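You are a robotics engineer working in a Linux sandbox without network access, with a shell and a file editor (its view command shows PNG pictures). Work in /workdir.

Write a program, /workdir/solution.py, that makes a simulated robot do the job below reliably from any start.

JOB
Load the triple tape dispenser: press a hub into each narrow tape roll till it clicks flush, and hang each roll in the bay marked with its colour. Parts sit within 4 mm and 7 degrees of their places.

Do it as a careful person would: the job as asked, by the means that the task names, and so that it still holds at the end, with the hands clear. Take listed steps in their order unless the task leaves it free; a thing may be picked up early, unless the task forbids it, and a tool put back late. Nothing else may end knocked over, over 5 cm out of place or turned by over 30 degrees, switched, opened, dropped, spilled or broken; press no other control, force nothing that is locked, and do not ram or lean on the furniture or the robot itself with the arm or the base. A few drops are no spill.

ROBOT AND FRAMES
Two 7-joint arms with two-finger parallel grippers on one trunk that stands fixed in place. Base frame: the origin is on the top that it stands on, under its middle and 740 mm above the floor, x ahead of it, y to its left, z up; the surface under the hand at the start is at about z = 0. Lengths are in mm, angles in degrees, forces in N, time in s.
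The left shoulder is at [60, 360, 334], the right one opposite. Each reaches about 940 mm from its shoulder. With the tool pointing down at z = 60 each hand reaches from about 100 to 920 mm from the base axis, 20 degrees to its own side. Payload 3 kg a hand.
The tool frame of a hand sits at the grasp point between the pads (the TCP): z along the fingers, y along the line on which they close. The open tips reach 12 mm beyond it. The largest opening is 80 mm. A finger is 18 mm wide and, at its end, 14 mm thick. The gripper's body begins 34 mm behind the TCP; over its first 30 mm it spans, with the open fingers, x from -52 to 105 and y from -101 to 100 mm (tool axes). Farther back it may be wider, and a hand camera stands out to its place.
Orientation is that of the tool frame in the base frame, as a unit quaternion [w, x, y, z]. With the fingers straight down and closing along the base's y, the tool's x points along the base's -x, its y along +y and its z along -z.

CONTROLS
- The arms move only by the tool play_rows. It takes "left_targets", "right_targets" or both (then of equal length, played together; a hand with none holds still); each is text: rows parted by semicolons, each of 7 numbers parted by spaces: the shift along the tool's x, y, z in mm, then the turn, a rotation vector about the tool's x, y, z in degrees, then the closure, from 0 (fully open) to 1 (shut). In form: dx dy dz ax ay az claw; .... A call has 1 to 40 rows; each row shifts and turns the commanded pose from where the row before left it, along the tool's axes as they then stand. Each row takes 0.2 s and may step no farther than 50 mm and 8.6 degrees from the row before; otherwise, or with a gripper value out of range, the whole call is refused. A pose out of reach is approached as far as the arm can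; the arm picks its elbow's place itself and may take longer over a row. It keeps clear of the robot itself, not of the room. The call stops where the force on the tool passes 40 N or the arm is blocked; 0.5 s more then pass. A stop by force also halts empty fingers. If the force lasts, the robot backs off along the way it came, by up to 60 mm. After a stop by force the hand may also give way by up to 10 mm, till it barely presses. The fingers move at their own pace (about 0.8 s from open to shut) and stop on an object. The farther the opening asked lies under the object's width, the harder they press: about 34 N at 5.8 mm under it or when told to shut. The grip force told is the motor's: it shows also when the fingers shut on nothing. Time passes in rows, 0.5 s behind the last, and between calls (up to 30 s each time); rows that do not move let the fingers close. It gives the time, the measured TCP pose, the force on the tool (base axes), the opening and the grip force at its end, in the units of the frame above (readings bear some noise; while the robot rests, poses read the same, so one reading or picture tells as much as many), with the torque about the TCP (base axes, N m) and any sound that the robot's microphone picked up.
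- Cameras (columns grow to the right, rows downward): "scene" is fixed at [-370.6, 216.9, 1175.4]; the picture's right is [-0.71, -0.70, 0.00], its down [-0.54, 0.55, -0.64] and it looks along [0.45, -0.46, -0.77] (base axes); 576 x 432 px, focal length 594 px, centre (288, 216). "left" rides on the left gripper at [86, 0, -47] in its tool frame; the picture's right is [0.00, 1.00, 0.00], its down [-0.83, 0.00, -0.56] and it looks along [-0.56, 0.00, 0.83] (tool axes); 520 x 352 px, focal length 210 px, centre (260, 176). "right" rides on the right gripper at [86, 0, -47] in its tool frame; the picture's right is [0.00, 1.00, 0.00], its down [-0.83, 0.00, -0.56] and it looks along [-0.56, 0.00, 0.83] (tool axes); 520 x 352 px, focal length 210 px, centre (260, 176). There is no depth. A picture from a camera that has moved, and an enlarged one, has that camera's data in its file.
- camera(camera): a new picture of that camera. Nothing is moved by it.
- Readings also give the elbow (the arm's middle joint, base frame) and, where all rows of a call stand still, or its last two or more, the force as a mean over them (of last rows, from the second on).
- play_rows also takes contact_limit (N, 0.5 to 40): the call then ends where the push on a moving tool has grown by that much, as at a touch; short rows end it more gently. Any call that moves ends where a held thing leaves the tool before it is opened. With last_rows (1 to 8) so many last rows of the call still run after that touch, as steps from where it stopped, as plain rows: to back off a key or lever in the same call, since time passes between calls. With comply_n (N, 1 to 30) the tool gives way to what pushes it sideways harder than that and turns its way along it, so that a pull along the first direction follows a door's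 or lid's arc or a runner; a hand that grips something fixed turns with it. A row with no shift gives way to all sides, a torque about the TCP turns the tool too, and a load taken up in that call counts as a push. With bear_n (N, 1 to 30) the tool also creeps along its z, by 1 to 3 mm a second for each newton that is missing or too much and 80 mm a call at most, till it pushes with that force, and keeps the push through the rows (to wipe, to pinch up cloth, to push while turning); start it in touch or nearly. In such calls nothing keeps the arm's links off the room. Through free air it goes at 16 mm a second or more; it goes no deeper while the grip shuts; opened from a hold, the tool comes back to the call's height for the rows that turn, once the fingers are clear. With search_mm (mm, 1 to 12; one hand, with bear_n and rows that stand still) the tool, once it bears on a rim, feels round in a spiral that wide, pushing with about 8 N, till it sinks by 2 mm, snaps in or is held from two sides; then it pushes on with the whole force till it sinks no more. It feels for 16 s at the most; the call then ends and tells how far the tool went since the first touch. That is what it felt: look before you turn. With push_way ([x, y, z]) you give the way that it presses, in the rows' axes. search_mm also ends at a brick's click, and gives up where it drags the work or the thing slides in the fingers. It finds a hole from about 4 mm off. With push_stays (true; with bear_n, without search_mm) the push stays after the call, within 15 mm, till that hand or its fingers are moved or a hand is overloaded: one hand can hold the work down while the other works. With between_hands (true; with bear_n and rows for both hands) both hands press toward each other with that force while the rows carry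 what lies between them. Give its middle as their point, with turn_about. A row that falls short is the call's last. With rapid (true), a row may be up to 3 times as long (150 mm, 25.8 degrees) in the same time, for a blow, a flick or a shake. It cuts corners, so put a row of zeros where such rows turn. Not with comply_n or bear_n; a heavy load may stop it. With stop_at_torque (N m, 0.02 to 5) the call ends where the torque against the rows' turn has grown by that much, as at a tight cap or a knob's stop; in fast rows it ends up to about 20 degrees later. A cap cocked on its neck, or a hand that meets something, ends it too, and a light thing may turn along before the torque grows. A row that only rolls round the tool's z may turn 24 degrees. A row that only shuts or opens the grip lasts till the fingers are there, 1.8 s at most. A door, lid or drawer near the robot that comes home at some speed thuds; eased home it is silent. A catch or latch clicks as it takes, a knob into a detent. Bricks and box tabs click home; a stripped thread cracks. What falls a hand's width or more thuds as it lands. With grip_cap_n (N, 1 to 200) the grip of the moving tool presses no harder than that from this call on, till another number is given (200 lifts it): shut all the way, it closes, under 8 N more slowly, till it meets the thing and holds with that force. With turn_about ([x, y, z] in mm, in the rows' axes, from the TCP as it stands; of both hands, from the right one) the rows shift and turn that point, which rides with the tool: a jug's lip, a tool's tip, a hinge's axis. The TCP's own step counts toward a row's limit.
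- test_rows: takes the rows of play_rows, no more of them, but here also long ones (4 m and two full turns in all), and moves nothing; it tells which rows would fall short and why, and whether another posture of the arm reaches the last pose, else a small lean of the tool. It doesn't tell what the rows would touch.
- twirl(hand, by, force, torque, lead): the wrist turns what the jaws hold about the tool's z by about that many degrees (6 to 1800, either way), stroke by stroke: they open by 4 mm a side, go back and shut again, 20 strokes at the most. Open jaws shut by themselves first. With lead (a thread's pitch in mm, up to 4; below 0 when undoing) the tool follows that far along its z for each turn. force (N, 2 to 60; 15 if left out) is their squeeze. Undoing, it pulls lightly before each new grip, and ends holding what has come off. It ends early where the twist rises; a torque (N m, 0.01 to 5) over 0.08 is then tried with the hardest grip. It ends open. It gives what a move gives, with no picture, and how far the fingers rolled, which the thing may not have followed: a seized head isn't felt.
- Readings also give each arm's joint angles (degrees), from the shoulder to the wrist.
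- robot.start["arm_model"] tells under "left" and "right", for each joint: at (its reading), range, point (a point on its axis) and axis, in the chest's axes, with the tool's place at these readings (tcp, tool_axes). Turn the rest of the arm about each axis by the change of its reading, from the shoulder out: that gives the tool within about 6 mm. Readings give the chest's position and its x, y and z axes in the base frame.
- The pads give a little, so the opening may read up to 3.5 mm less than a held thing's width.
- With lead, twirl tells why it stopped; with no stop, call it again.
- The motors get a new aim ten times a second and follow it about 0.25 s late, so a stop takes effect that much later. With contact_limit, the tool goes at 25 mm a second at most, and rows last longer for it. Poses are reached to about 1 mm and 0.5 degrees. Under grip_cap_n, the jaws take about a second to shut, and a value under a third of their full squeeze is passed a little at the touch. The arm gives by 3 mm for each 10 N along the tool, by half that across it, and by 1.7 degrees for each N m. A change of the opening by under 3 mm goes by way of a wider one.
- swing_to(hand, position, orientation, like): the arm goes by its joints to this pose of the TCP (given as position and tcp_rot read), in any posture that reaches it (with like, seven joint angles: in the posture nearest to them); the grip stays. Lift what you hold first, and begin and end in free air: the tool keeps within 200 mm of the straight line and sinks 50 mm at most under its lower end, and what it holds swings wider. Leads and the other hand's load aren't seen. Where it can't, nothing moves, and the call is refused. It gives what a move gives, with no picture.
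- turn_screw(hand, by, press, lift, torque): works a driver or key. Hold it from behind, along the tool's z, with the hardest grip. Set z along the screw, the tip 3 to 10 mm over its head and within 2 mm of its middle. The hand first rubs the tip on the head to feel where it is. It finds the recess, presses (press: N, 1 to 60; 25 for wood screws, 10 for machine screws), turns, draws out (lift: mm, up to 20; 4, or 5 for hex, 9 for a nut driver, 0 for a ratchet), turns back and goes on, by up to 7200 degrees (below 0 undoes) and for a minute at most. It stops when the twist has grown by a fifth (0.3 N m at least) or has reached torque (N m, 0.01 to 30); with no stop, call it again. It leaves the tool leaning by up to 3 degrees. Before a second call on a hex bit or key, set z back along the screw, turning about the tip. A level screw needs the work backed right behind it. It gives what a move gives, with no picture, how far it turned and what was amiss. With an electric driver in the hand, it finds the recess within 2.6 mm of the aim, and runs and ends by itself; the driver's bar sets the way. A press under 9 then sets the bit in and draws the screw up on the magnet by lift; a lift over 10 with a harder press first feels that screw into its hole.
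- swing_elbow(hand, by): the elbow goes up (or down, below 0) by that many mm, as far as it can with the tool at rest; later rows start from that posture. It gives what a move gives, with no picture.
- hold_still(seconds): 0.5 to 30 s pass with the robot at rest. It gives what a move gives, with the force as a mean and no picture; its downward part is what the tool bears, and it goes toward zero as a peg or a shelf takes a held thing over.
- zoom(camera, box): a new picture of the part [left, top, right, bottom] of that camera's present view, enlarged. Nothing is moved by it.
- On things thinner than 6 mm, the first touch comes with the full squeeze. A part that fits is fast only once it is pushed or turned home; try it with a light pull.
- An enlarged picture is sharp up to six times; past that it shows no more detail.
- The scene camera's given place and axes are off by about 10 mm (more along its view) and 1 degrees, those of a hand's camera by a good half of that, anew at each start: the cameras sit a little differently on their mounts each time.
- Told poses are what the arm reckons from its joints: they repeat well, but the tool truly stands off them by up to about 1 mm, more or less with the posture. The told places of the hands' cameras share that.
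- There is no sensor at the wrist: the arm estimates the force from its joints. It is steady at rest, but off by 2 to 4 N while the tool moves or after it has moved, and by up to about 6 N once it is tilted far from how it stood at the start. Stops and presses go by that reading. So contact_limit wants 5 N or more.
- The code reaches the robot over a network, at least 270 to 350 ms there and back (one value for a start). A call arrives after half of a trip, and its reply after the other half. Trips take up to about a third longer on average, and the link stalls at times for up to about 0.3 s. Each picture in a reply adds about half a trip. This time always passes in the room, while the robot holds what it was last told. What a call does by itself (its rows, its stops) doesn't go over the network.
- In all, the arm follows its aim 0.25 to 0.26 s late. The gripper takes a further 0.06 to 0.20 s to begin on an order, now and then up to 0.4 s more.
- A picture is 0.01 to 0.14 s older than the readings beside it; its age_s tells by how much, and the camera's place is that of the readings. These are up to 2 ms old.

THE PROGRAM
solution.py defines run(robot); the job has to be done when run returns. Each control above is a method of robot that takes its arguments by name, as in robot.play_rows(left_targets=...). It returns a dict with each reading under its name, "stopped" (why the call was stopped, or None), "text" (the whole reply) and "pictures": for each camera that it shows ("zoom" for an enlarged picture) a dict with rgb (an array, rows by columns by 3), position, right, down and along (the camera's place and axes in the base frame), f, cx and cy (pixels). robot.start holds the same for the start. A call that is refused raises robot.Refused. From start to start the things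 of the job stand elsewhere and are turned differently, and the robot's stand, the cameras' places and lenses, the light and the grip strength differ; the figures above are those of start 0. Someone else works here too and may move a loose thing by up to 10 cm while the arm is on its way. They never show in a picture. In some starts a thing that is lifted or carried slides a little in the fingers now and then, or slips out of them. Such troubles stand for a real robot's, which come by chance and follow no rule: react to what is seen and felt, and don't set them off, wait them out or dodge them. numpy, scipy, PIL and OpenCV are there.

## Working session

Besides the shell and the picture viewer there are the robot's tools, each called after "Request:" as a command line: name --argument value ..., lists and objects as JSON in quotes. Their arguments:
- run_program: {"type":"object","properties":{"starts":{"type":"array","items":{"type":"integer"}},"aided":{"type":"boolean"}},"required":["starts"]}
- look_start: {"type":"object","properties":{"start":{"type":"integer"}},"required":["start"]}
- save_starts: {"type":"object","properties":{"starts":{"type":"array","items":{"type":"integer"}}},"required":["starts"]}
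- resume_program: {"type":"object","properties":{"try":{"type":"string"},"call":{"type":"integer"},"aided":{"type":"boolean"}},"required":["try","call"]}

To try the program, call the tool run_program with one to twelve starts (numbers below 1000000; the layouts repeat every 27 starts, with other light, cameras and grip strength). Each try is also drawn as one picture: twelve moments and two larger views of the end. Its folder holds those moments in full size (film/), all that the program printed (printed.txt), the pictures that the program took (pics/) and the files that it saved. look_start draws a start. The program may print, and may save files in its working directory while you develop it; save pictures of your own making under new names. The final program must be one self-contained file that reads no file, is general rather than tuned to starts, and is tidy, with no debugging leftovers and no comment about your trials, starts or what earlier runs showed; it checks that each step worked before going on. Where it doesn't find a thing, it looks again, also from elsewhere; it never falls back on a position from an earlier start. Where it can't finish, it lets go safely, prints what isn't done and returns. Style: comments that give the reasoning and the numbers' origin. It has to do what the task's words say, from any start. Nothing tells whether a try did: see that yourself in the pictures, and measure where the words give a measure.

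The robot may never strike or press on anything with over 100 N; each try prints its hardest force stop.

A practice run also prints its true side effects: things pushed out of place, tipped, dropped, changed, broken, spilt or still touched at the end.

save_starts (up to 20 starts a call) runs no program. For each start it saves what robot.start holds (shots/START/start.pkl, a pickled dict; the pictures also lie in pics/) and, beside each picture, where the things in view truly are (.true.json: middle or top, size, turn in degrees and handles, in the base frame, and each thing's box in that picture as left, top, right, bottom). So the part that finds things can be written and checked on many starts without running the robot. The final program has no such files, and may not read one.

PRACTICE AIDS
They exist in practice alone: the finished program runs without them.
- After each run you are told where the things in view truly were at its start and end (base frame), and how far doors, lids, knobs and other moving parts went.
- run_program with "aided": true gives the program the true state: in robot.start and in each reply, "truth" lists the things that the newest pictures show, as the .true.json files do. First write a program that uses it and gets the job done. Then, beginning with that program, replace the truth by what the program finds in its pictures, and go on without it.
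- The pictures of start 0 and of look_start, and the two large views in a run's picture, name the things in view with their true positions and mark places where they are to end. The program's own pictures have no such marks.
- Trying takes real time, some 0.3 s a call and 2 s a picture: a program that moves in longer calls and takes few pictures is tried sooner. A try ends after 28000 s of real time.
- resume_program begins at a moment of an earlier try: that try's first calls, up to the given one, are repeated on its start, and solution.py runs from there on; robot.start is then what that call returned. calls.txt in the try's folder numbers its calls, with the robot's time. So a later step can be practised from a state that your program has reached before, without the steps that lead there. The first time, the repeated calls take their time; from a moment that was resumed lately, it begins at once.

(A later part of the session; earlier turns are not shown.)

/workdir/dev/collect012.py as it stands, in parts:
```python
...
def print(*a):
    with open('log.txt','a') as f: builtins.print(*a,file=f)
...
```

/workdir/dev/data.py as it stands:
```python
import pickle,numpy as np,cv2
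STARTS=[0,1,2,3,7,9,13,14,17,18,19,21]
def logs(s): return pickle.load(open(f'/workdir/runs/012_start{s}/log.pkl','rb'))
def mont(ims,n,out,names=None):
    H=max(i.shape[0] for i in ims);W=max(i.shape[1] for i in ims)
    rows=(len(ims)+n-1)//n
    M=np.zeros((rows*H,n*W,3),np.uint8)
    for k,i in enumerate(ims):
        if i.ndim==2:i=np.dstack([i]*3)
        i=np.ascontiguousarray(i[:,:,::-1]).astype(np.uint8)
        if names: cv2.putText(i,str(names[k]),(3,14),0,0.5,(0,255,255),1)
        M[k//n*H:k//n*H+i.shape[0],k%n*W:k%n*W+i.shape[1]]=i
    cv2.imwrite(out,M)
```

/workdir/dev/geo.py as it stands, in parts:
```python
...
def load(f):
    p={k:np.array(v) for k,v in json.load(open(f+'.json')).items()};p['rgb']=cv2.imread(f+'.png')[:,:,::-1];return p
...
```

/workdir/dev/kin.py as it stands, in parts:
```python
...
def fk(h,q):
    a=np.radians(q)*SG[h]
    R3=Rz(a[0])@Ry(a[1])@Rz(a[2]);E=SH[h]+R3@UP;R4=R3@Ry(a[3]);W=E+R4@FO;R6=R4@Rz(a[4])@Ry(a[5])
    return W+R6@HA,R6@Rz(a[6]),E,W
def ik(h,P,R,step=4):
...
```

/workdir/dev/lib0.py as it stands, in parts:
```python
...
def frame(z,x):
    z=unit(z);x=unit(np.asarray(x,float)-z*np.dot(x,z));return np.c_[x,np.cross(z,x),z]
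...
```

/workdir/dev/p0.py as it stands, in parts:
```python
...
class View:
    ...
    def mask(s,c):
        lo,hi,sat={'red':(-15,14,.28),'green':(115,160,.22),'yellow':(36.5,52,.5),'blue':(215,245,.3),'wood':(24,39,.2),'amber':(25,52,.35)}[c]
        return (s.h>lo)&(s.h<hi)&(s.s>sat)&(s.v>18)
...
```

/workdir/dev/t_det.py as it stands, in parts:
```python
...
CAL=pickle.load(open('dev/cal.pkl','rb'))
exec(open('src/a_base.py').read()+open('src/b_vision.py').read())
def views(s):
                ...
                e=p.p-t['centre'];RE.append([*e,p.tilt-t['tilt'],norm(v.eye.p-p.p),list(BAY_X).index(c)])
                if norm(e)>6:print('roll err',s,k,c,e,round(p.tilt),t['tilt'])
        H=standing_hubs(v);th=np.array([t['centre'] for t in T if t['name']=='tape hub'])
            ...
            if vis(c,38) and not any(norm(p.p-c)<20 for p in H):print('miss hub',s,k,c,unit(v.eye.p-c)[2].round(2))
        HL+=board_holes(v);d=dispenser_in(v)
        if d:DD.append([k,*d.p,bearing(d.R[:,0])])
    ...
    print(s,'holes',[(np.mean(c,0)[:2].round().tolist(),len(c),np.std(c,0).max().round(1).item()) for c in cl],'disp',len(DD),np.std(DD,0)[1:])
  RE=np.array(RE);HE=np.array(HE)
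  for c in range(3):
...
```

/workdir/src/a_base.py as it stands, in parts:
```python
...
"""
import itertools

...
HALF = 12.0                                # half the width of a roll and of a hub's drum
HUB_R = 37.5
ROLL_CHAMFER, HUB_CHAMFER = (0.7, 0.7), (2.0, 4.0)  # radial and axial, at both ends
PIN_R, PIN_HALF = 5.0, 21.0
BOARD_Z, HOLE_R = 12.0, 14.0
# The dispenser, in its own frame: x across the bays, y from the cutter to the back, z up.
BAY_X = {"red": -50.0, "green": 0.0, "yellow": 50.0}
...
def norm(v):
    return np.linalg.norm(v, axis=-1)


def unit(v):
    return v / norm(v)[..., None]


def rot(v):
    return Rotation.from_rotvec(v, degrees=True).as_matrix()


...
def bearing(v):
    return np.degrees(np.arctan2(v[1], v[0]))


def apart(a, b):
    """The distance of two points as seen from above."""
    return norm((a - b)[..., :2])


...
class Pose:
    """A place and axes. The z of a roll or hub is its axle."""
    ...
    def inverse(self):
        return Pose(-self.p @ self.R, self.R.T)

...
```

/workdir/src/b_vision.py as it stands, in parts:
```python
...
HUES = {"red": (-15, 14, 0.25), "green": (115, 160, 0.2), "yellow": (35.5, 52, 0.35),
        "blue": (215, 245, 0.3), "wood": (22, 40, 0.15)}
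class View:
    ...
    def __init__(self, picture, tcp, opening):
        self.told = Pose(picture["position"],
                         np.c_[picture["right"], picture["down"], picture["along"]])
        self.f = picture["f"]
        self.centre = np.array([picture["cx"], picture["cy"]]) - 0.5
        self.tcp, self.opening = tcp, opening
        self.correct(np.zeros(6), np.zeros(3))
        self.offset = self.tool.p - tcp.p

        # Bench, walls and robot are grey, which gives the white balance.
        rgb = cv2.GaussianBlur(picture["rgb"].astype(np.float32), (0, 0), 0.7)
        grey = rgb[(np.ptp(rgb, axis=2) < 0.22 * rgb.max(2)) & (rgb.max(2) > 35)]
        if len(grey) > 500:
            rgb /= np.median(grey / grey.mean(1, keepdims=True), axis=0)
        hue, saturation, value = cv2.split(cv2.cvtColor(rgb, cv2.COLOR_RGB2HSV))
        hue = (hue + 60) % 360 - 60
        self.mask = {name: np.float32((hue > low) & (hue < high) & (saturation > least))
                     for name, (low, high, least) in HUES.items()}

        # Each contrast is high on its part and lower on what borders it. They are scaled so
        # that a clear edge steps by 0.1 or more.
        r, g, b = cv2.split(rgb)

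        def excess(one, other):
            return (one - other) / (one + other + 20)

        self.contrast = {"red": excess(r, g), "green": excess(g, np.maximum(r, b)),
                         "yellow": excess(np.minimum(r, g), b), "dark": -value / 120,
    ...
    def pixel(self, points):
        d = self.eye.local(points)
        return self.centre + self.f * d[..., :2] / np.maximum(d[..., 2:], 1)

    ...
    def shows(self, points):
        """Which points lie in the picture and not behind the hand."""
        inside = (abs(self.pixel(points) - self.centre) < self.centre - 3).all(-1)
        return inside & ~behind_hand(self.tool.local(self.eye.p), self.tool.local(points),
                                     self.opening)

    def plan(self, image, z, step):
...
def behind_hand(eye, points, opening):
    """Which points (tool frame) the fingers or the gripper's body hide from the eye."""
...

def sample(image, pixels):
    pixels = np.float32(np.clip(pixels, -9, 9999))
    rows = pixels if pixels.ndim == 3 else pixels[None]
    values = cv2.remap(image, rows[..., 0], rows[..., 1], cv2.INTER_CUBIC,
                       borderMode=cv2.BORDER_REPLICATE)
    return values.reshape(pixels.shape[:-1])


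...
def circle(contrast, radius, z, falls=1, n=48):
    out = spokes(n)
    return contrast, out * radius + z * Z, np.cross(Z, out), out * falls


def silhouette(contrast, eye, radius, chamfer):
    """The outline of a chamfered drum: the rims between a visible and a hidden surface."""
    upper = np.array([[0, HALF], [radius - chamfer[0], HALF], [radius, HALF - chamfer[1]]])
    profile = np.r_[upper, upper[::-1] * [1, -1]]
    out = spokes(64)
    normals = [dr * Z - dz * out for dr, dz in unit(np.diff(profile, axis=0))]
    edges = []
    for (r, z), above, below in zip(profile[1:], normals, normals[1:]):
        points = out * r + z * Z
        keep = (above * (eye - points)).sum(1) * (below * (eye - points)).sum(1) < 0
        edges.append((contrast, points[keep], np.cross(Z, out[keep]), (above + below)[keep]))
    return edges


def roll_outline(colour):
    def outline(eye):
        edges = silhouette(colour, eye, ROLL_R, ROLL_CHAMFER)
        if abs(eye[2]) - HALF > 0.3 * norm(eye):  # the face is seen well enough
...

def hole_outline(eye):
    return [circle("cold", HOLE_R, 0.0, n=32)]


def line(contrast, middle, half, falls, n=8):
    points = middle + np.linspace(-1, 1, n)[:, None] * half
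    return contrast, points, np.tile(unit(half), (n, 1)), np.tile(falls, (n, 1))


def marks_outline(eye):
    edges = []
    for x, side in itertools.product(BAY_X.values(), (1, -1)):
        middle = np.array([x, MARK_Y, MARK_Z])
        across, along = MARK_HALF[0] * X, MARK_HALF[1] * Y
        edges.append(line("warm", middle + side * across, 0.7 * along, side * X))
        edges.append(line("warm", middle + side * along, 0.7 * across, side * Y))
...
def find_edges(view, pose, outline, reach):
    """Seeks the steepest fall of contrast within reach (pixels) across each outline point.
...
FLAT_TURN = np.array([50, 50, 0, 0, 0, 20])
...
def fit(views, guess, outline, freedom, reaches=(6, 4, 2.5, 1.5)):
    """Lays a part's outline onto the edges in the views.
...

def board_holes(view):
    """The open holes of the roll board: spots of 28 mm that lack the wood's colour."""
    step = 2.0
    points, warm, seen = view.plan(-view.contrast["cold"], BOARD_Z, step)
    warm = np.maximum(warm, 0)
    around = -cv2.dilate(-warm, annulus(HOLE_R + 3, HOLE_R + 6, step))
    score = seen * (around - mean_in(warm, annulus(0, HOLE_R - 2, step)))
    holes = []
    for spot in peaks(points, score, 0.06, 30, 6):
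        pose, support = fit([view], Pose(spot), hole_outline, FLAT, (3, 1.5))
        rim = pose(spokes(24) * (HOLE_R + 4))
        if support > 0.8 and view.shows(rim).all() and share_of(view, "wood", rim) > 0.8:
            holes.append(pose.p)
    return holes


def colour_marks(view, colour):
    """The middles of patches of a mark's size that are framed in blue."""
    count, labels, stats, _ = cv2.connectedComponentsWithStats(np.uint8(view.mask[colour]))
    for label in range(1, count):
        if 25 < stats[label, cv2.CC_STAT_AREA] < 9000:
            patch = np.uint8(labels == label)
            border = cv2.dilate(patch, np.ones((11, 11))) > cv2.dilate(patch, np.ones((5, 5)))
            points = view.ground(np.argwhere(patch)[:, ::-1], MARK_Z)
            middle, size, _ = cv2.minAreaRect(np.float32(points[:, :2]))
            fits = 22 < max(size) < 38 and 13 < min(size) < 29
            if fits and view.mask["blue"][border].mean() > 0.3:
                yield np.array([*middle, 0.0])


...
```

View /workdir/dev/a.png

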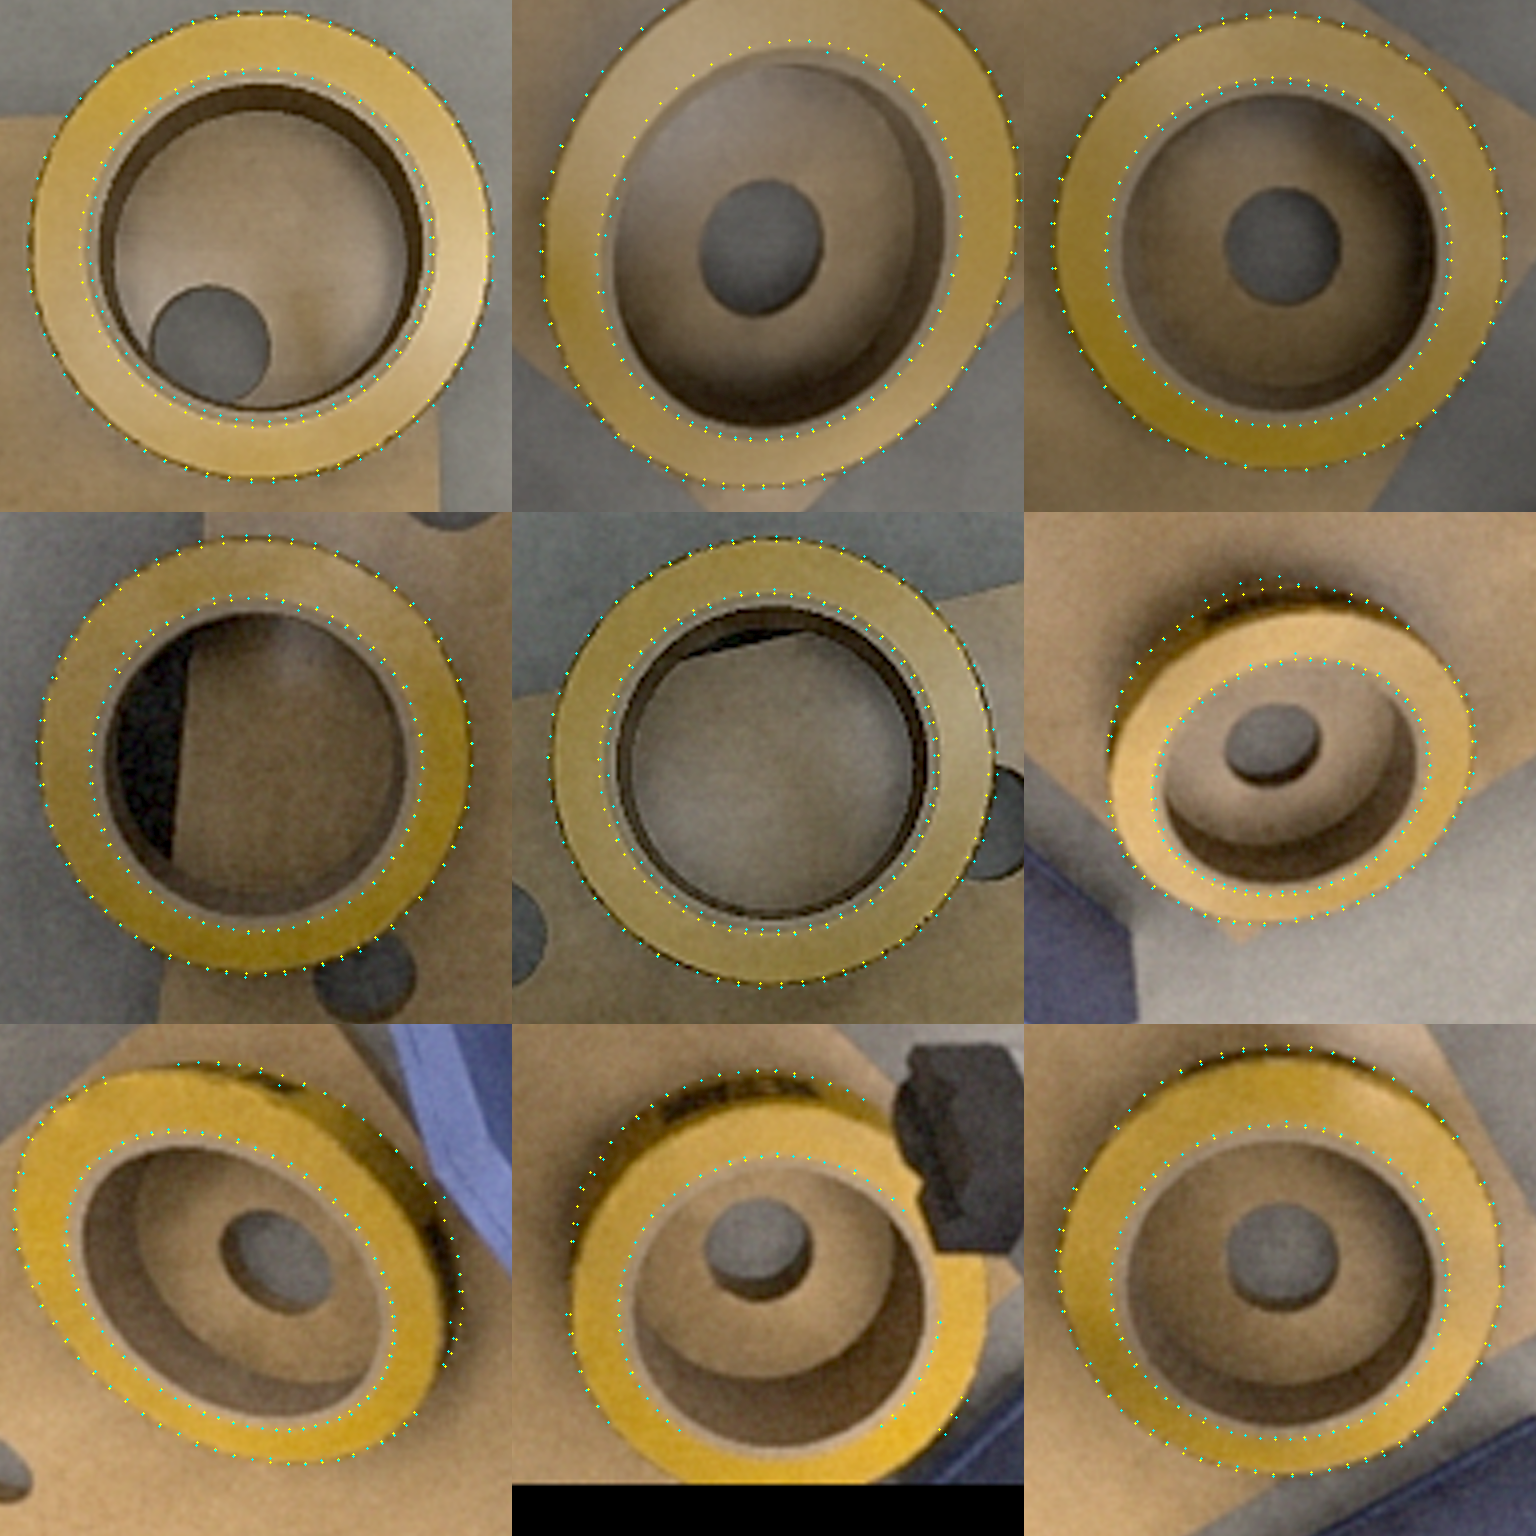

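```bash
cd /workdir && cat > dev/truth.py <<'E'
import json,glob,pickle,numpy as np
def truth(s):
    T={}
    for f in glob.glob(f'/workdir/shots/{s}/pics/*.true.json'):
        d=json.load(open(f));d=d if isinstance(d,list) else d['things']
        for t in d:T[t['name']+str(t['centre'])]=t
    f=glob.glob(f'/workdir/runs/012_start{s}/log.pkl')
    if f:
        for e in pickle.load(open(f[0],'rb')):
            for t in e['truth']:
                if not any(u['name']==t['name'] and np.linalg.norm(np.subtract(u['centre'],t['centre']))<5 for u in T.values()):T[t['name']+str(t['centre'])]=t
    return list(T.values())
E
cat > dev/t.py <<'E'
import sys;sys.path.insert(0,'dev')
from truth import *
import collections
N=collections.defaultdict(list)
for s in range(27):
    T=truth(s);st=pickle.load(open(f'shots/{s}/start.pkl','rb'))
    D=[t for t in T if 'disp' in t['name']][0]
    for t in T:N[t['name']].append([t['centre'][0],t['centre'][1]-D['centre'][1],*t['size'],t['foot_top_z'][1]])
    print(s,np.round(st['left_position']),np.round(st['right_position']),np.round(st['right_joint angles'])[[0,6]],D['centre'][:2],D['yaw'],sum('narrow' in t['name'] for t in T),sum(t['name']=='tape hub' for t in T))
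for k,v in N.items():print(k,len(v),np.min(v,0),np.max(v,0))
E
python dev/t.py
```

```text
0 [565. -58. 284.] [  69. -780.  377.] [-88. -88.] [322.0, -369.0] -93.0 3 3
1 [552. -88. 325.] [ 402. -456.  310.] [-17. -16.] [266.0, -153.0] -87.0 3 3
2 [500. 330. 350.] [ 513. -165.  373.] [17. 22.] [268.0, 19.0] -87.0 3 3
3 [546. 312. 273.] [ 694. -360.  272.] [ 0. -0.] [197.0, 30.0] 96.0 3 3
4 [485. -24. 275.] [  69. -780.  371.] [-88. -88.] [326.0, -352.0] -91.0 3 3
5 [473. 239. 332.] [553. -90. 345.] [23. 29.] [355.0, 28.0] -96.0 3 3
6 [530. 286. 286.] [ 575. -144.  322.] [18. 23.] [309.0, 30.0] -81.0 3 3
7 [557. -63. 299.] [  69. -780.  314.] [-86. -88.] [282.0, -351.0] -90.0 3 3
8 [590. 308. 328.] [ 627. -158.  292.] [14. 21.] [333.0, 42.0] 90.0 3 3
9 [477. -86. 367.] [  69. -780.  269.] [-88. -88.] [310.0, -329.0] -90.0 3 3
10 [484. -25. 271.] [  69. -780.  361.] [-88. -88.] [296.0, -265.0] -83.0 3 3
11 [477. -88. 370.] [  69. -780.  358.] [-78. -85.] [308.0, -314.0] -89.0 3 3
12 [614.  73. 317.] [ 480. -317.  275.] [1. 5.] [278.0, -64.0] 93.0 3 3
13 [558. -44. 298.] [ 436. -511.  323.] [-22. -22.] [288.0, -188.0] -91.0 3 3
14 [662. 116. 362.] [ 591. -340.  284.] [2. 2.] [304.0, -56.0] -93.0 3 3
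15 [485. -11. 282.] [  69. -780.  367.] [-88. -88.] [359.0, -373.0] -99.0 3 3
16 [566. -12. 287.] [  69. -780.  309.] [-88. -89.] [289.0, -376.0] -83.0 3 3
17 [539.  -1. 326.] [  69. -780.  342.] [-87. -88.] [333.0, -275.0] -88.0 3 3
18 [468. 232. 326.] [553. -84. 302.] [24. 30.] [208.0, 34.0] 94.0 3 3
19 [548. 434. 336.] [634.  -7. 283.] [28. 33.] [346.0, 78.0] 89.0 3 3
20 [597. 323. 270.] [ 626. -184.  317.] [12. 18.] [328.0, 49.0] -89.0 3 3
21 [532. -68. 350.] [  69. -780.  343.] [-76. -84.] [312.0, -431.0] 88.0 3 3
22 [593. -38. 272.] [  69. -780.  322.] [-88. -88.] [291.0, -370.0] -95.0 3 3
23 [622. -30. 285.] [ 367. -492.  346.] [-22. -23.] [296.0, -351.0] -91.0 2 3
24 [552. -92. 320.] [  69. -780.  322.] [-82. -86.] [291.0, -322.0] -99.0 3 3
25 [544. 315. 315.] [ 620. -149.  287.] [15. 22.] [318.0, 32.0] -87.0 3 3
26 [467. 282. 355.] [ 533. -144.  319.] [19. 24.] [323.0, 33.0] -90.0 3 3
triple tape dispenser 27 [197.   0. 156. 210.  92.  92.] [359.   0. 156. 210.  92.  92.]
narrow red tape roll 27 [ 291. -435.  108.  108.   24.   36.] [ 465. -160.  108.  108.   24.   36.]
narrow green tape roll 27 [ 108. -446.  108.  108.   24.   36.] [ 350. -320.  108.  108.   24.   51.]
narrow yellow tape roll 26 [  95. -271.  108.  108.   24.   36.] [ 298. -134.  108.  108.   24.   51.]
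tape hub 81 [71. 18. 75. 75. 42. 42.] [461. 304.  75.  75.  42.  45.]
tape loading leaflet 27 [ 543. -110.  420.  193.  265.  265.] [618.  89. 420. 193. 265. 265.]
steel roller 48 [250. 364.  30.  30. 160.  40.] [300. 463.  30.  30. 160.  40.]
hub board 25 [214. 202. 190. 180.  12.  12.] [387. 247. 190. 180.  12.  12.]
roller board 23 [250. 426. 164. 170.  13.  13.] [300. 463. 164. 170.  13.  13.]
rubber roller 19 [250. 488.  31.  31. 160.  41.] [300. 525.  31.  31. 160.  41.]
thumb nut 22 [400. 596.  30.  30.  16.  16.] [450. 701.  30.  30.  16.  16.]
tape roll board 24 [ 197. -309.  260.  244.   12.   12.] [ 372. -236.  260.  244.   12.   12.]
roller track leaflet 1 [614. 756. 420. 193. 265. 265.] [614. 756. 420. 193. 265. 265.]
```

```bash
cd /workdir && cat > dev/t.py <<'E'
exec(open('dev/lib0.py').read());exec(open('dev/kin.py').read())
import re,glob,ast
W=[]
for f in glob.glob('runs/012_start*/log.txt'):
    L=open(f).read().split('\n')
    for i,l in enumerate(L):
        if l.startswith('swing r'):
            q=[np.array(ast.literal_eval(re.search(r'q (\[.*?\])',x).group(1)),float) for x in(L[i-2],l)]
            P=np.array([fk('right',q[0]+(q[1]-q[0])*t)[0] for t in np.linspace(0,1,11)]);d=P[5]-(P[0]+P[-1])/2
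            W.append([abs(q[0]-q[1]).max(),np.hypot(*d[:2]),d[2]])
W=np.array(W);print(W[np.argsort(W[:,0])][::8],W.min(0),W.max(0))
# left poses
for x in(330,360):
  for y in(60,0,-74,-200,-300,-434):
    for z in(250,330):
      o=[]
      for xx in([-1,0,0],[0,0,-1]):
        Q=ik('left',[x,y,z],frame([0,-1,0],xx),2);ref=np.array([19,-4,13,161,121,79,-70 if xx[0] else -160.])
        if len(Q):Q=Q[Q[:,4]>0]
        o.append(np.round(Q[np.argmin(abs(Q-ref)[:,:6].sum(1))]).astype(int).tolist() if len(Q) else None)
      print(x,y,z,o)
E
python dev/t.py; sed -n '/^def run/,$p' runs/011_start5/solution.py; tail -32 runs/011_start5/printed.txt | cut -c1-170
```

```text
[[ 1.   0.  -0. ]
 [12.   0.1  0.2]
 [17.   0.2 -0.7]
 [19.   0.1  2.1]
 [20.   0.   1. ]
 [24.   0.  -1. ]
 [28.   0.6 -5. ]
 [35.   1.2  4. ]
 [42.   3.   8.8]
 [49.   2.3 17.5]
 [52.   4.3 15.1]
 [85.   7.7 60.8]] [ 1.   0.  -5.4] [85.   7.7 60.8]
330 60 250 [[32, -8, -11, 166, 109, 81, -70], [32, -8, -11, 166, 109, 81, -160]]
330 60 330 [[19, -26, 4, 168, 109, 78, -54], [19, -26, 4, 168, 109, 78, -144]]
330 0 250 [[17, -4, 16, 161, 121, 79, -70], [17, -4, 16, 161, 121, 79, -160]]
330 0 330 [[22, -20, 12, 163, 120, 73, -56], [22, -20, 12, 163, 120, 73, -146]]
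330 -74 250 [[11, 3, 32, 153, 130, 72, -72], [11, 3, 32, 153, 130, 72, -162]]
330 -74 330 [[33, -11, 12, 153, 129, 66, -60], [33, -11, 12, 153, 129, 66, -150]]
330 -200 250 [[39, 15, 17, 134, 140, 62, -74], [39, 15, 17, 134, 140, 62, -164]]
330 -200 330 [[25, 5, 32, 134, 138, 55, -66], [25, 5, 32, 134, 138, 55, -156]]
330 -300 250 [[49, 26, 14, 116, 144, 54, -74], [49, 26, 14, 116, 144, 54, -164]]
330 -300 330 [[46, 18, 18, 115, 142, 47, -68], [46, 18, 18, 115, 142, 47, -158]]
330 -434 250 [[56, 46, 16, 83, 143, 39, -72], [56, 46, 16, 83, 143, 39, -162]]
330 -434 330 [[57, 39, 16, 83, 140, 33, -66], [57, 39, 16, 83, 140, 33, -156]]
360 60 250 [[-11, -5, 31, 162, 109, 85, -68], [-11, -5, 31, 162, 109, 85, -158]]
360 60 330 [[11, -20, 10, 163, 108, 81, -54], [11, -20, 10, 163, 108, 81, -144]]
360 0 250 [[-49, -3, 78, 157, 119, 81, -68], [-49, -3, 78, 157, 119, 81, -158]]
360 0 330 [[19, -15, 12, 158, 117, 74, -56], [19, -15, 12, 158, 117, 74, -146]]
360 -74 250 [[30, 5, 10, 149, 127, 73, -70], [30, 5, 10, 149, 127, 73, -160]]
360 -74 330 [[16, -8, 25, 150, 126, 69, -58], [16, -8, 25, 150, 126, 69, -148]]
360 -200 250 [[37, 17, 16, 131, 136, 62, -72], [37, 17, 16, 131, 136, 62, -162]]
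360 -200 330 [[28, 8, 26, 131, 134, 55, -64], [28, 8, 26, 131, 134, 55, -154]]
360 -300 250 [[45, 28, 15, 113, 140, 53, -72], [45, 28, 15, 113, 140, 53, -162]]
360 -300 330 [[50, 20, 12, 113, 139, 48, -64], [50, 20, 12, 113, 139, 48, -154]]
360 -434 250 [[55, 48, 15, 80, 139, 39, -68], [55, 48, 15, 80, 139, 39, -158]]
360 -434 330 [[55, 41, 16, 79, 136, 33, -62], [55, 41, 16, 79, 136, 33, -152]]
def run(robot):
    b=Bot(robot);h='right';l='left';H=np.array([330,-120,250.])
    zl=np.array([0,-1,0.]);R1=frame(zl,[-1,0,0]);R2=frame(zl,[0,0,-1])
    b.jaw(l,50)
    sw(b,l,[350,250,550],down(180))
    sw(b,l,H-120*zl,R1)
    for p in (30,20,10,-15,15):
        sw(b,h,H+[0,0,17],down(-90)@rot([0,p,0]))
        test(b,l,[(H-30*zl,R1)])
    T(b,l);T(b)
    b.move(l,H-70*zl,R1);T(b,l)
    b.move(l,H-46*zl,R1,contact_limit=8);T(b)
    b.jaw(l,0);T(b,l);T(b,'scene')
    b.jaw(h,28);b.rel(h,[0,0,50]);T(b);b.move(h,H+[0,-60,130],down(-90));b.jaw(h,50)
    b.move(l,H-46*zl,R2);T(b,l)
    b.move(h,H+[0,0,110],down(-90));T(b)
    b.move(h,H+[0,0,46],down(-90),contact_limit=8);b.jaw(h,0);T(b);T(b,'scene')
    b.jaw(l,50);b.move(l,H-120*zl,R2);T(b,l);T(b)
    sw(b,l,[350,250,550],down(180))
    q=[35,-45,0,100,0,60,0];P,R,_,_=fk(l,q);b.swing(l,P,R,q)
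   want [45, -22, 2, 150, -11, 63, -38]
swing r 89.2 [330.4, -120.0, 267.1] F [-0.9, 1.6, -1.4] op 9.0 33.2 q [44, -21, 2, 150, -11, 63, -38] 
TEST 4 every row is in reach
    T [([355.0, 28.0, 46.0], -96.0, 0), ([330.0, -120.0, 251.0], -135.0, 0)]
    T [([355.0, 28.0, 46.0], -96.0, 0), ([330.0, -120.0, 251.0], -135.0, 0)]
 l 92.1 [329.9, -50.9, 250.0] F [-2.3, 1.2, -3.2] op 49.9 0.0 q [23, 0, 17, 156, 127, 75, -71] 
    T [([355.0, 28.0, 46.0], -96.0, 0), ([330.0, -120.0, 251.0], -135.0, 0)]
 l 94.5 [329.2, -73.6, 249.6] F [-1.7, 2.0, -3.3] op 49.9 0.1 q [25, 2, 19, 153, 130, 72, -71] 
    T [([355.0, 28.0, 46.0], -96.0, 0), ([330.0, -120.0, 251.0], -135.0, 0)]
jaw l 96.7 [329.2, -73.6, 249.7] F [-1.3, 1.4, -2.4] op 23.9 33.4 q [25, 2, 19, 153, 130, 73, -71] 
    T [([355.0, 28.0, 46.0], -96.0, 0), ([330.0, -120.0, 250.0], -135.0, 1)]
    T [([355.0, 28.0, 46.0], -96.0, 0), ([330.0, -120.0, 250.0], -135.0, 1)]
jaw r 99.2 [330.3, -120.1, 267.0] F [0.0, 1.3, 0.3] op 27.9 0.0 q [44, -22, 2, 150, -11, 63, -38] 
 r 100.5 [330.1, -120.0, 317.1] F [0.6, 1.1, 0.9] op 27.9 0.1 q [44, -25, 2, 145, -10, 71, -40] 
    T [([355.0, 28.0, 46.0], -96.0, 0), ([330.0, -120.0, 250.0], -135.0, 0)]
 r 102.5 [329.2, -179.8, 380.1] F [2.1, 2.6, -0.5] op 27.9 0.1 q [43, -44, -7, 150, -5, 73, -51] 
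jaw r 104.0 [329.3, -179.7, 379.9] F [1.9, 2.1, 0.0] op 49.9 0.0 q [43, -43, -7, 150, -5, 73, -51] 
 l 107.3 [330.8, -73.8, 249.9] F [-1.5, 0.9, -3.6] op 23.9 33.2 q [25, 2, 18, 153, 130, 72, -161] 
    T [([355.0, 28.0, 46.0], -96.0, 0), ([330.0, -120.0, 251.0], -90.0, 90)]
 r 109.2 [329.8, -119.5, 360.2] F [2.1, -0.5, 2.5] op 49.9 0.0 q [46, -35, -3, 148, -2, 67, -46] 
    T [([355.0, 28.0, 46.0], -96.0, 0), ([330.0, -120.0, 251.0], -90.0, 90)]
 r 113.3 [330.8, -119.8, 296.3] F [0.9, 1.2, 2.1] op 49.9 0.0 q [45, -31, -4, 155, -2, 56, -46] 
jaw r 114.9 [330.5, -119.9, 296.0] F [0.8, 1.4, 1.9] op 23.9 33.2 q [45, -31, -4, 155, -2, 56, -46] 
    T [([355.0, 28.0, 46.0], -96.0, 0), ([330.0, -120.0, 251.0], -90.0, 90)]
    T [([355.0, 28.0, 46.0], -96.0, 0), ([330.0, -120.0, 251.0], -90.0, 90)]
jaw l 117.4 [331.1, -73.7, 250.2] F [-0.8, 0.7, -1.9] op 49.9 0.1 q [25, 2, 18, 153, 130, 72, -161] 
 l 118.7 [329.5, 0.0, 250.3] F [-2.2, 0.5, -2.7] op 49.9 0.0 q [20, -4, 13, 162, 121, 79, -160] 
    T [([355.0, 28.0, 46.0], -96.0, 0), ([331.0, -120.0, 251.0], -90.0, 90)]
    T [([355.0, 28.0, 46.0], -96.0, 0), ([331.0, -120.0, 251.0], -90.0, 90)]
   want [21, -42, 0, 124, 0, 97, 21]
swing l 125.3 [350.0, 249.9, 550.5] F [-2.2, 0.7, 1.3] op 49.9 0.0 q [20, -42, 0, 124, 0, 98, 21] 
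swing l 127.2 [327.7, 171.7, 896.2] F [-2.4, -0.2, -1.7] op 49.9 0.1 q [34, -45, 0, 100, 1, 60, -1] 
```

```bash
cd /workdir && python - <<'E'
s=open('src/a_base.py').read()
s=s.replace('(0.7, 0.7), (2.0, 4.0)','(0.7, 0.7), (1.7, 4.0)')
s=s.replace('BOARD_Z, HOLE_R = 12.0, 14.0\n','''BOARD_HALF, BOARD_Z, HOLE_R = np.array([130.0, 122.0]), 12.0, 15.0
HOLES = np.array([[-70.0, -60.6, BOARD_Z], [70.0, -60.6, BOARD_Z], [0.0, 60.6, BOARD_Z]])
''')
open('src/a_base.py','w').write(s)
s=open('src/b_vision.py').read()
s=s.replace('''        self.tcp, self.opening = tcp, opening
''','''        self.opening = opening
        self.blockers = []  # rolls and hubs that hide what is behind them: (pose, radius)
''')
s=s.replace('''        """Which points lie in the picture and not behind the hand."""
        inside = (abs(self.pixel(points) - self.centre) < self.centre - 3).all(-1)
        return inside & ~behind_hand(self.tool.local(self.eye.p), self.tool.local(points),
                                     self.opening)
''','''        """Which points lie in the picture, and not behind the hand or a blocker."""
        seen = (abs(self.pixel(points) - self.centre) < self.centre - 3).all(-1)
        seen &= ~behind_hand(self.tool.local(self.eye.p), self.tool.local(points), self.opening)
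        for pose, radius in self.blockers:
            seen &= ~behind_drum(pose.local(self.eye.p), pose.local(points), radius + 2)
        return seen

    def past(self, blockers):
        """The same view, less what these parts hide."""
        view = copy.copy(self)
        view.blockers = list(blockers)
        return view

    def moved(self, tool):
        """The view's geometry as it would be with the tool at another pose."""
        view = copy.copy(self)
        view.tool, view.eye = tool, tool @ self.tool.inverse() @ self.eye
        return view
''')
s=s.replace('''def sample(image''','''def behind_drum(eye, points, radius):
    """Which points a roll or hub hides from the eye, all in its own frame."""
    ray = points - eye + 1e-6
    cuts = (np.array([-HALF - 1, HALF + 1]) - eye[2]) / ray[..., 2:]
    first, last = np.maximum(cuts.min(-1), 0), np.minimum(cuts.max(-1), 1)
    nearest = np.clip(-(ray[..., :2] @ eye[:2]) / norm(ray[..., :2]) ** 2, first, last)
    return (first < last) & (norm(eye[:2] + nearest[..., None] * ray[..., :2]) < radius)


def sample(image''')
s=s.replace('''(above + below)[keep]))
    return edges
''','''(above + below)[keep]))
    if norm(eye[:2]) > max(1.2 * radius, 0.6 * abs(eye[2])):  # the side's two limbs show
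        for turn in np.degrees(np.arccos(radius / norm(eye[:2]))) * np.array([1, -1]):
            limb = rot((bearing(eye) + turn) * Z)[:, 0]
            edges.append(line(contrast, radius * limb, 7 * Z, limb))
    return edges
''')
a=s.index('def hole_outline');b=s.index('def line')
s=s[:a]+'''def hole_outline(eye):
    return [circle("cold", HOLE_R, 0.0, n=32)]


def board_outline(eye):
    contrast, points, along, falls = hole_outline(eye)[0]
    edges = [(contrast, points + hole, along, falls) for hole in HOLES]
    across, lengthwise = BOARD_HALF[0] * X, BOARD_HALF[1] * Y
    for side in (1, -1):
        edges.append(line("cold", BOARD_Z * Z + side * across, 0.9 * lengthwise, -side * X, 24))
        edges.append(line("cold", BOARD_Z * Z + side * lengthwise, 0.9 * across, -side * Y, 24))
    return edges


'''+s[b:]
a=s.index('def board_holes');b=s.index('def colour_marks')
s=s[:a]+'''def roll_board(views):
    """The roll board's pose: where its shape covers the most wood and the least bench."""
    step = 5.0
    x, y = np.mgrid[-100:700:step, -1000:500:step]
    points = np.dstack([x, y, np.full_like(x, BOARD_Z)])
    votes, weights = np.zeros_like(x), np.zeros_like(x)
    for view in views:
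        pixels = view.pixel(points)
        weight = view.shows(points) * (unit(view.eye.p - points)[..., 2] > 0.55)
        votes += weight * (sample(view.mask["wood"], pixels) - sample(view.mask["grey"], pixels))
        weights += weight
    votes = np.float32(votes / np.maximum(weights, 1))
    u, v = step * np.mgrid[-37:38, -37:38]
    best = (0.0, None)
    for yaw in range(0, 360, 3):
        local = np.dstack([u, v, 0 * u]) @ rot(yaw * Z)
        shape = np.float32((abs(local[..., :2]) < BOARD_HALF).all(-1))
        # The holes count fourfold, as they alone tell the board from its half turn.
        shape[apart(local[:, :, None], HOLES).min(-1) < HOLE_R] = -4
        score = cv2.filter2D(votes, -1, shape / (shape > 0).sum(), borderType=cv2.BORDER_CONSTANT)
        if score.max() > best[0]:
            middle = points[np.unravel_index(score.argmax(), score.shape)]
            best = (score.max(), Pose(middle - BOARD_Z * Z, rot(yaw * Z)))
    if best[0] < 0.3:
        return None
    pose, support = fit(views, best[1], board_outline, FLAT_TURN)
    return pose if support > 0.5 else None


'''+s[b:]
s=s.replace('''in HUES.items()}
''','''in HUES.items()}
        self.mask["grey"] = np.float32(saturation < 0.12)
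''')
open('src/b_vision.py','w').write(s)
s=open('src/a_base.py').read().replace('import itertools','import copy\nimport itertools');open('src/a_base.py','w').write(s)
s=open('dev/t_det.py').read()
s=s.replace("HL+=board_holes(v);","")
a=s.index('    cl=[]');b=s.index('  RE=np.array(RE)')
s=s[:a]+'''    bl=[(Pose(t['centre']),54) for t in T if 'narrow' in t['name']];t=[t for t in T if 'tape roll board' in t['name']][0]
    VV=[v.past(bl) for v in V[:3]];t1=time.time();B=roll_board(VV);t1=time.time()-t1
    print(s,'board',None if B is None else (B.p-t['centre'],round(bearing(B.R[:,0])-t['yaw'],1),[round(fit([v.past(bl)],B,board_outline,FLAT_TURN)[1].real,2) for v in V[7:10]]),round(t1,1))
    for sl in (slice(0,3),slice(3,7,2),slice(4,7,2)):
        r=[]
        for v in V[7:10]:
            pts,pix,nn,f=find_edges(v.past(bl),B,lambda e:board_outline(e)[sl],3);r+=list(((pix-v.pixel(B(pts)))*nn).sum(1)[f])
        print('   ',np.median(r).round(2),end='')
    print()
'''+s[b:]
s=s.replace('norm(e)>6','norm(e)>10')
open('dev/t_det.py','w').write(s)
E
python dev/t_det.py | sed 's/np.float64//g'
```

```text
roll err 0 3 yellow [-8.21 -0.41 -6.09] 7 8
false hub 0 3 [ 457.25 -189.82   30.8 ]
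false hub 0 6 [ 439.78 -187.84   39.11]
0 board (array([-0.14,  0.44, -6.  ]), (0.3), [(0.82), (0.71), (0.8)]) 0.5
    0.73    -0.22    -0.52
1 board (array([ 0.59,  0.26, -6.  ]), (0.5), [(0.78), (0.73), (0.76)]) 0.5
    0.62    -0.32    -0.38
roll err 2 0 green [ 1.22 -7.08 -8.06] 7 8
miss 2 4 yellow
roll err 2 5 red [ 8.85 -9.48 -7.05] 2 0
2 board (array([ 0.21, -0.29, -6.  ]), (-0.4), [(0.97), (0.93), (0.87)]) 0.5
    0.39    -0.09    -0.02
false hub 3 6 [150.58 226.96  38.6 ]
3 board (array([-0.4 ,  0.21, -6.  ]), (-0.0), [(0.82), (0.75), (0.9)]) 0.5
    0.53    -0.49    -0.31
roll err 7 3 yellow [-9.9   1.14 -5.34] 9 10
7 board (array([-1.2 , -0.68, -6.  ]), (-0.5), [(0.74), (0.85), (0.81)]) 0.5
    0.68    -0.16    -0.13
roll err 9 5 yellow [-9.53 -7.67 -5.89] 2 0
9 board (array([-0.08, -0.8 , -6.  ]), (-0.0), [(0.85), (0.86), (0.79)]) 0.5
    0.52    -0.23    -0.19
13 board (array([ 0.82, -0.62, -6.  ]), (0.2), [(0.72), (0.63), (0.8)]) 0.5
    0.92    -0.46    -0.26
14 board (array([ 0.45,  0.91, -6.  ]), (-0.5), [(0.99), (0.9), (0.92)]) 0.5
    0.43    -0.05    0.05
roll err 17 3 yellow [-10.71  -5.14  -7.18] 7 8
17 board (array([-0.44,  0.67, -6.  ]), (0.6), [(0.79), (0.85), (0.81)]) 0.5
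    0.62    -0.18    -0.19
18 board (array([-0.05, -0.28, -6.  ]), (-0.1), [(0.86), (0.83), (0.8)]) 0.5
    0.57    -0.36    -0.23
roll err 19 0 yellow [ 1.04  0.46 11.93] 18 0
19 board (array([-0.02, -0.57, -6.  ]), (-0.3), [(0.94), (1.0), (0.96)]) 0.5
    0.28    -0.2    -0.24
21 board (array([ 0.66, -0.48, -6.  ]), (-0.1), [(0.75), (0.77), (0.74)]) 0.5
    0.78    -0.2    -0.79
roll 0 near 16 [ -0.17  -0.12   0.78   1.16 218.7    0.  ] [0.4  0.69 0.53 0.95 9.03 0.  ]
roll 0 far 59 [  0.49  -1.08  -0.18   1.09 366.56   0.  ] [ 1.32  1.8   1.59  1.06 65.8   0.  ]
roll 1 near 12 [ -0.04  -0.18   0.52   0.33 215.53   1.  ] [0.5  0.56 0.54 0.78 5.51 0.  ]
roll 1 far 37 [ -0.72  -1.57  -0.9   -0.35 421.3    1.  ] [ 1.18  1.69  1.66  0.6  85.15  0.  ]
roll 2 near 12 [  0.38  -0.05   2.22   1.26 214.24   2.  ] [0.68 0.63 0.95 2.76 5.67 0.  ]
roll 2 far 49 [ -0.95  -0.67   0.87   1.85 384.94   2.  ] [ 2.93  1.6   3.12  6.36 67.19  0.  ]
hub near 57 [  0.14   0.34  -1.     1.58 220.37] [ 0.8   1.04  1.79  1.23 12.29]
hub far 116 [ -0.74   1.73  -4.01   1.09 405.62] [ 2.05  2.48  2.81  1.36 88.65]
0.3997242389581142
```

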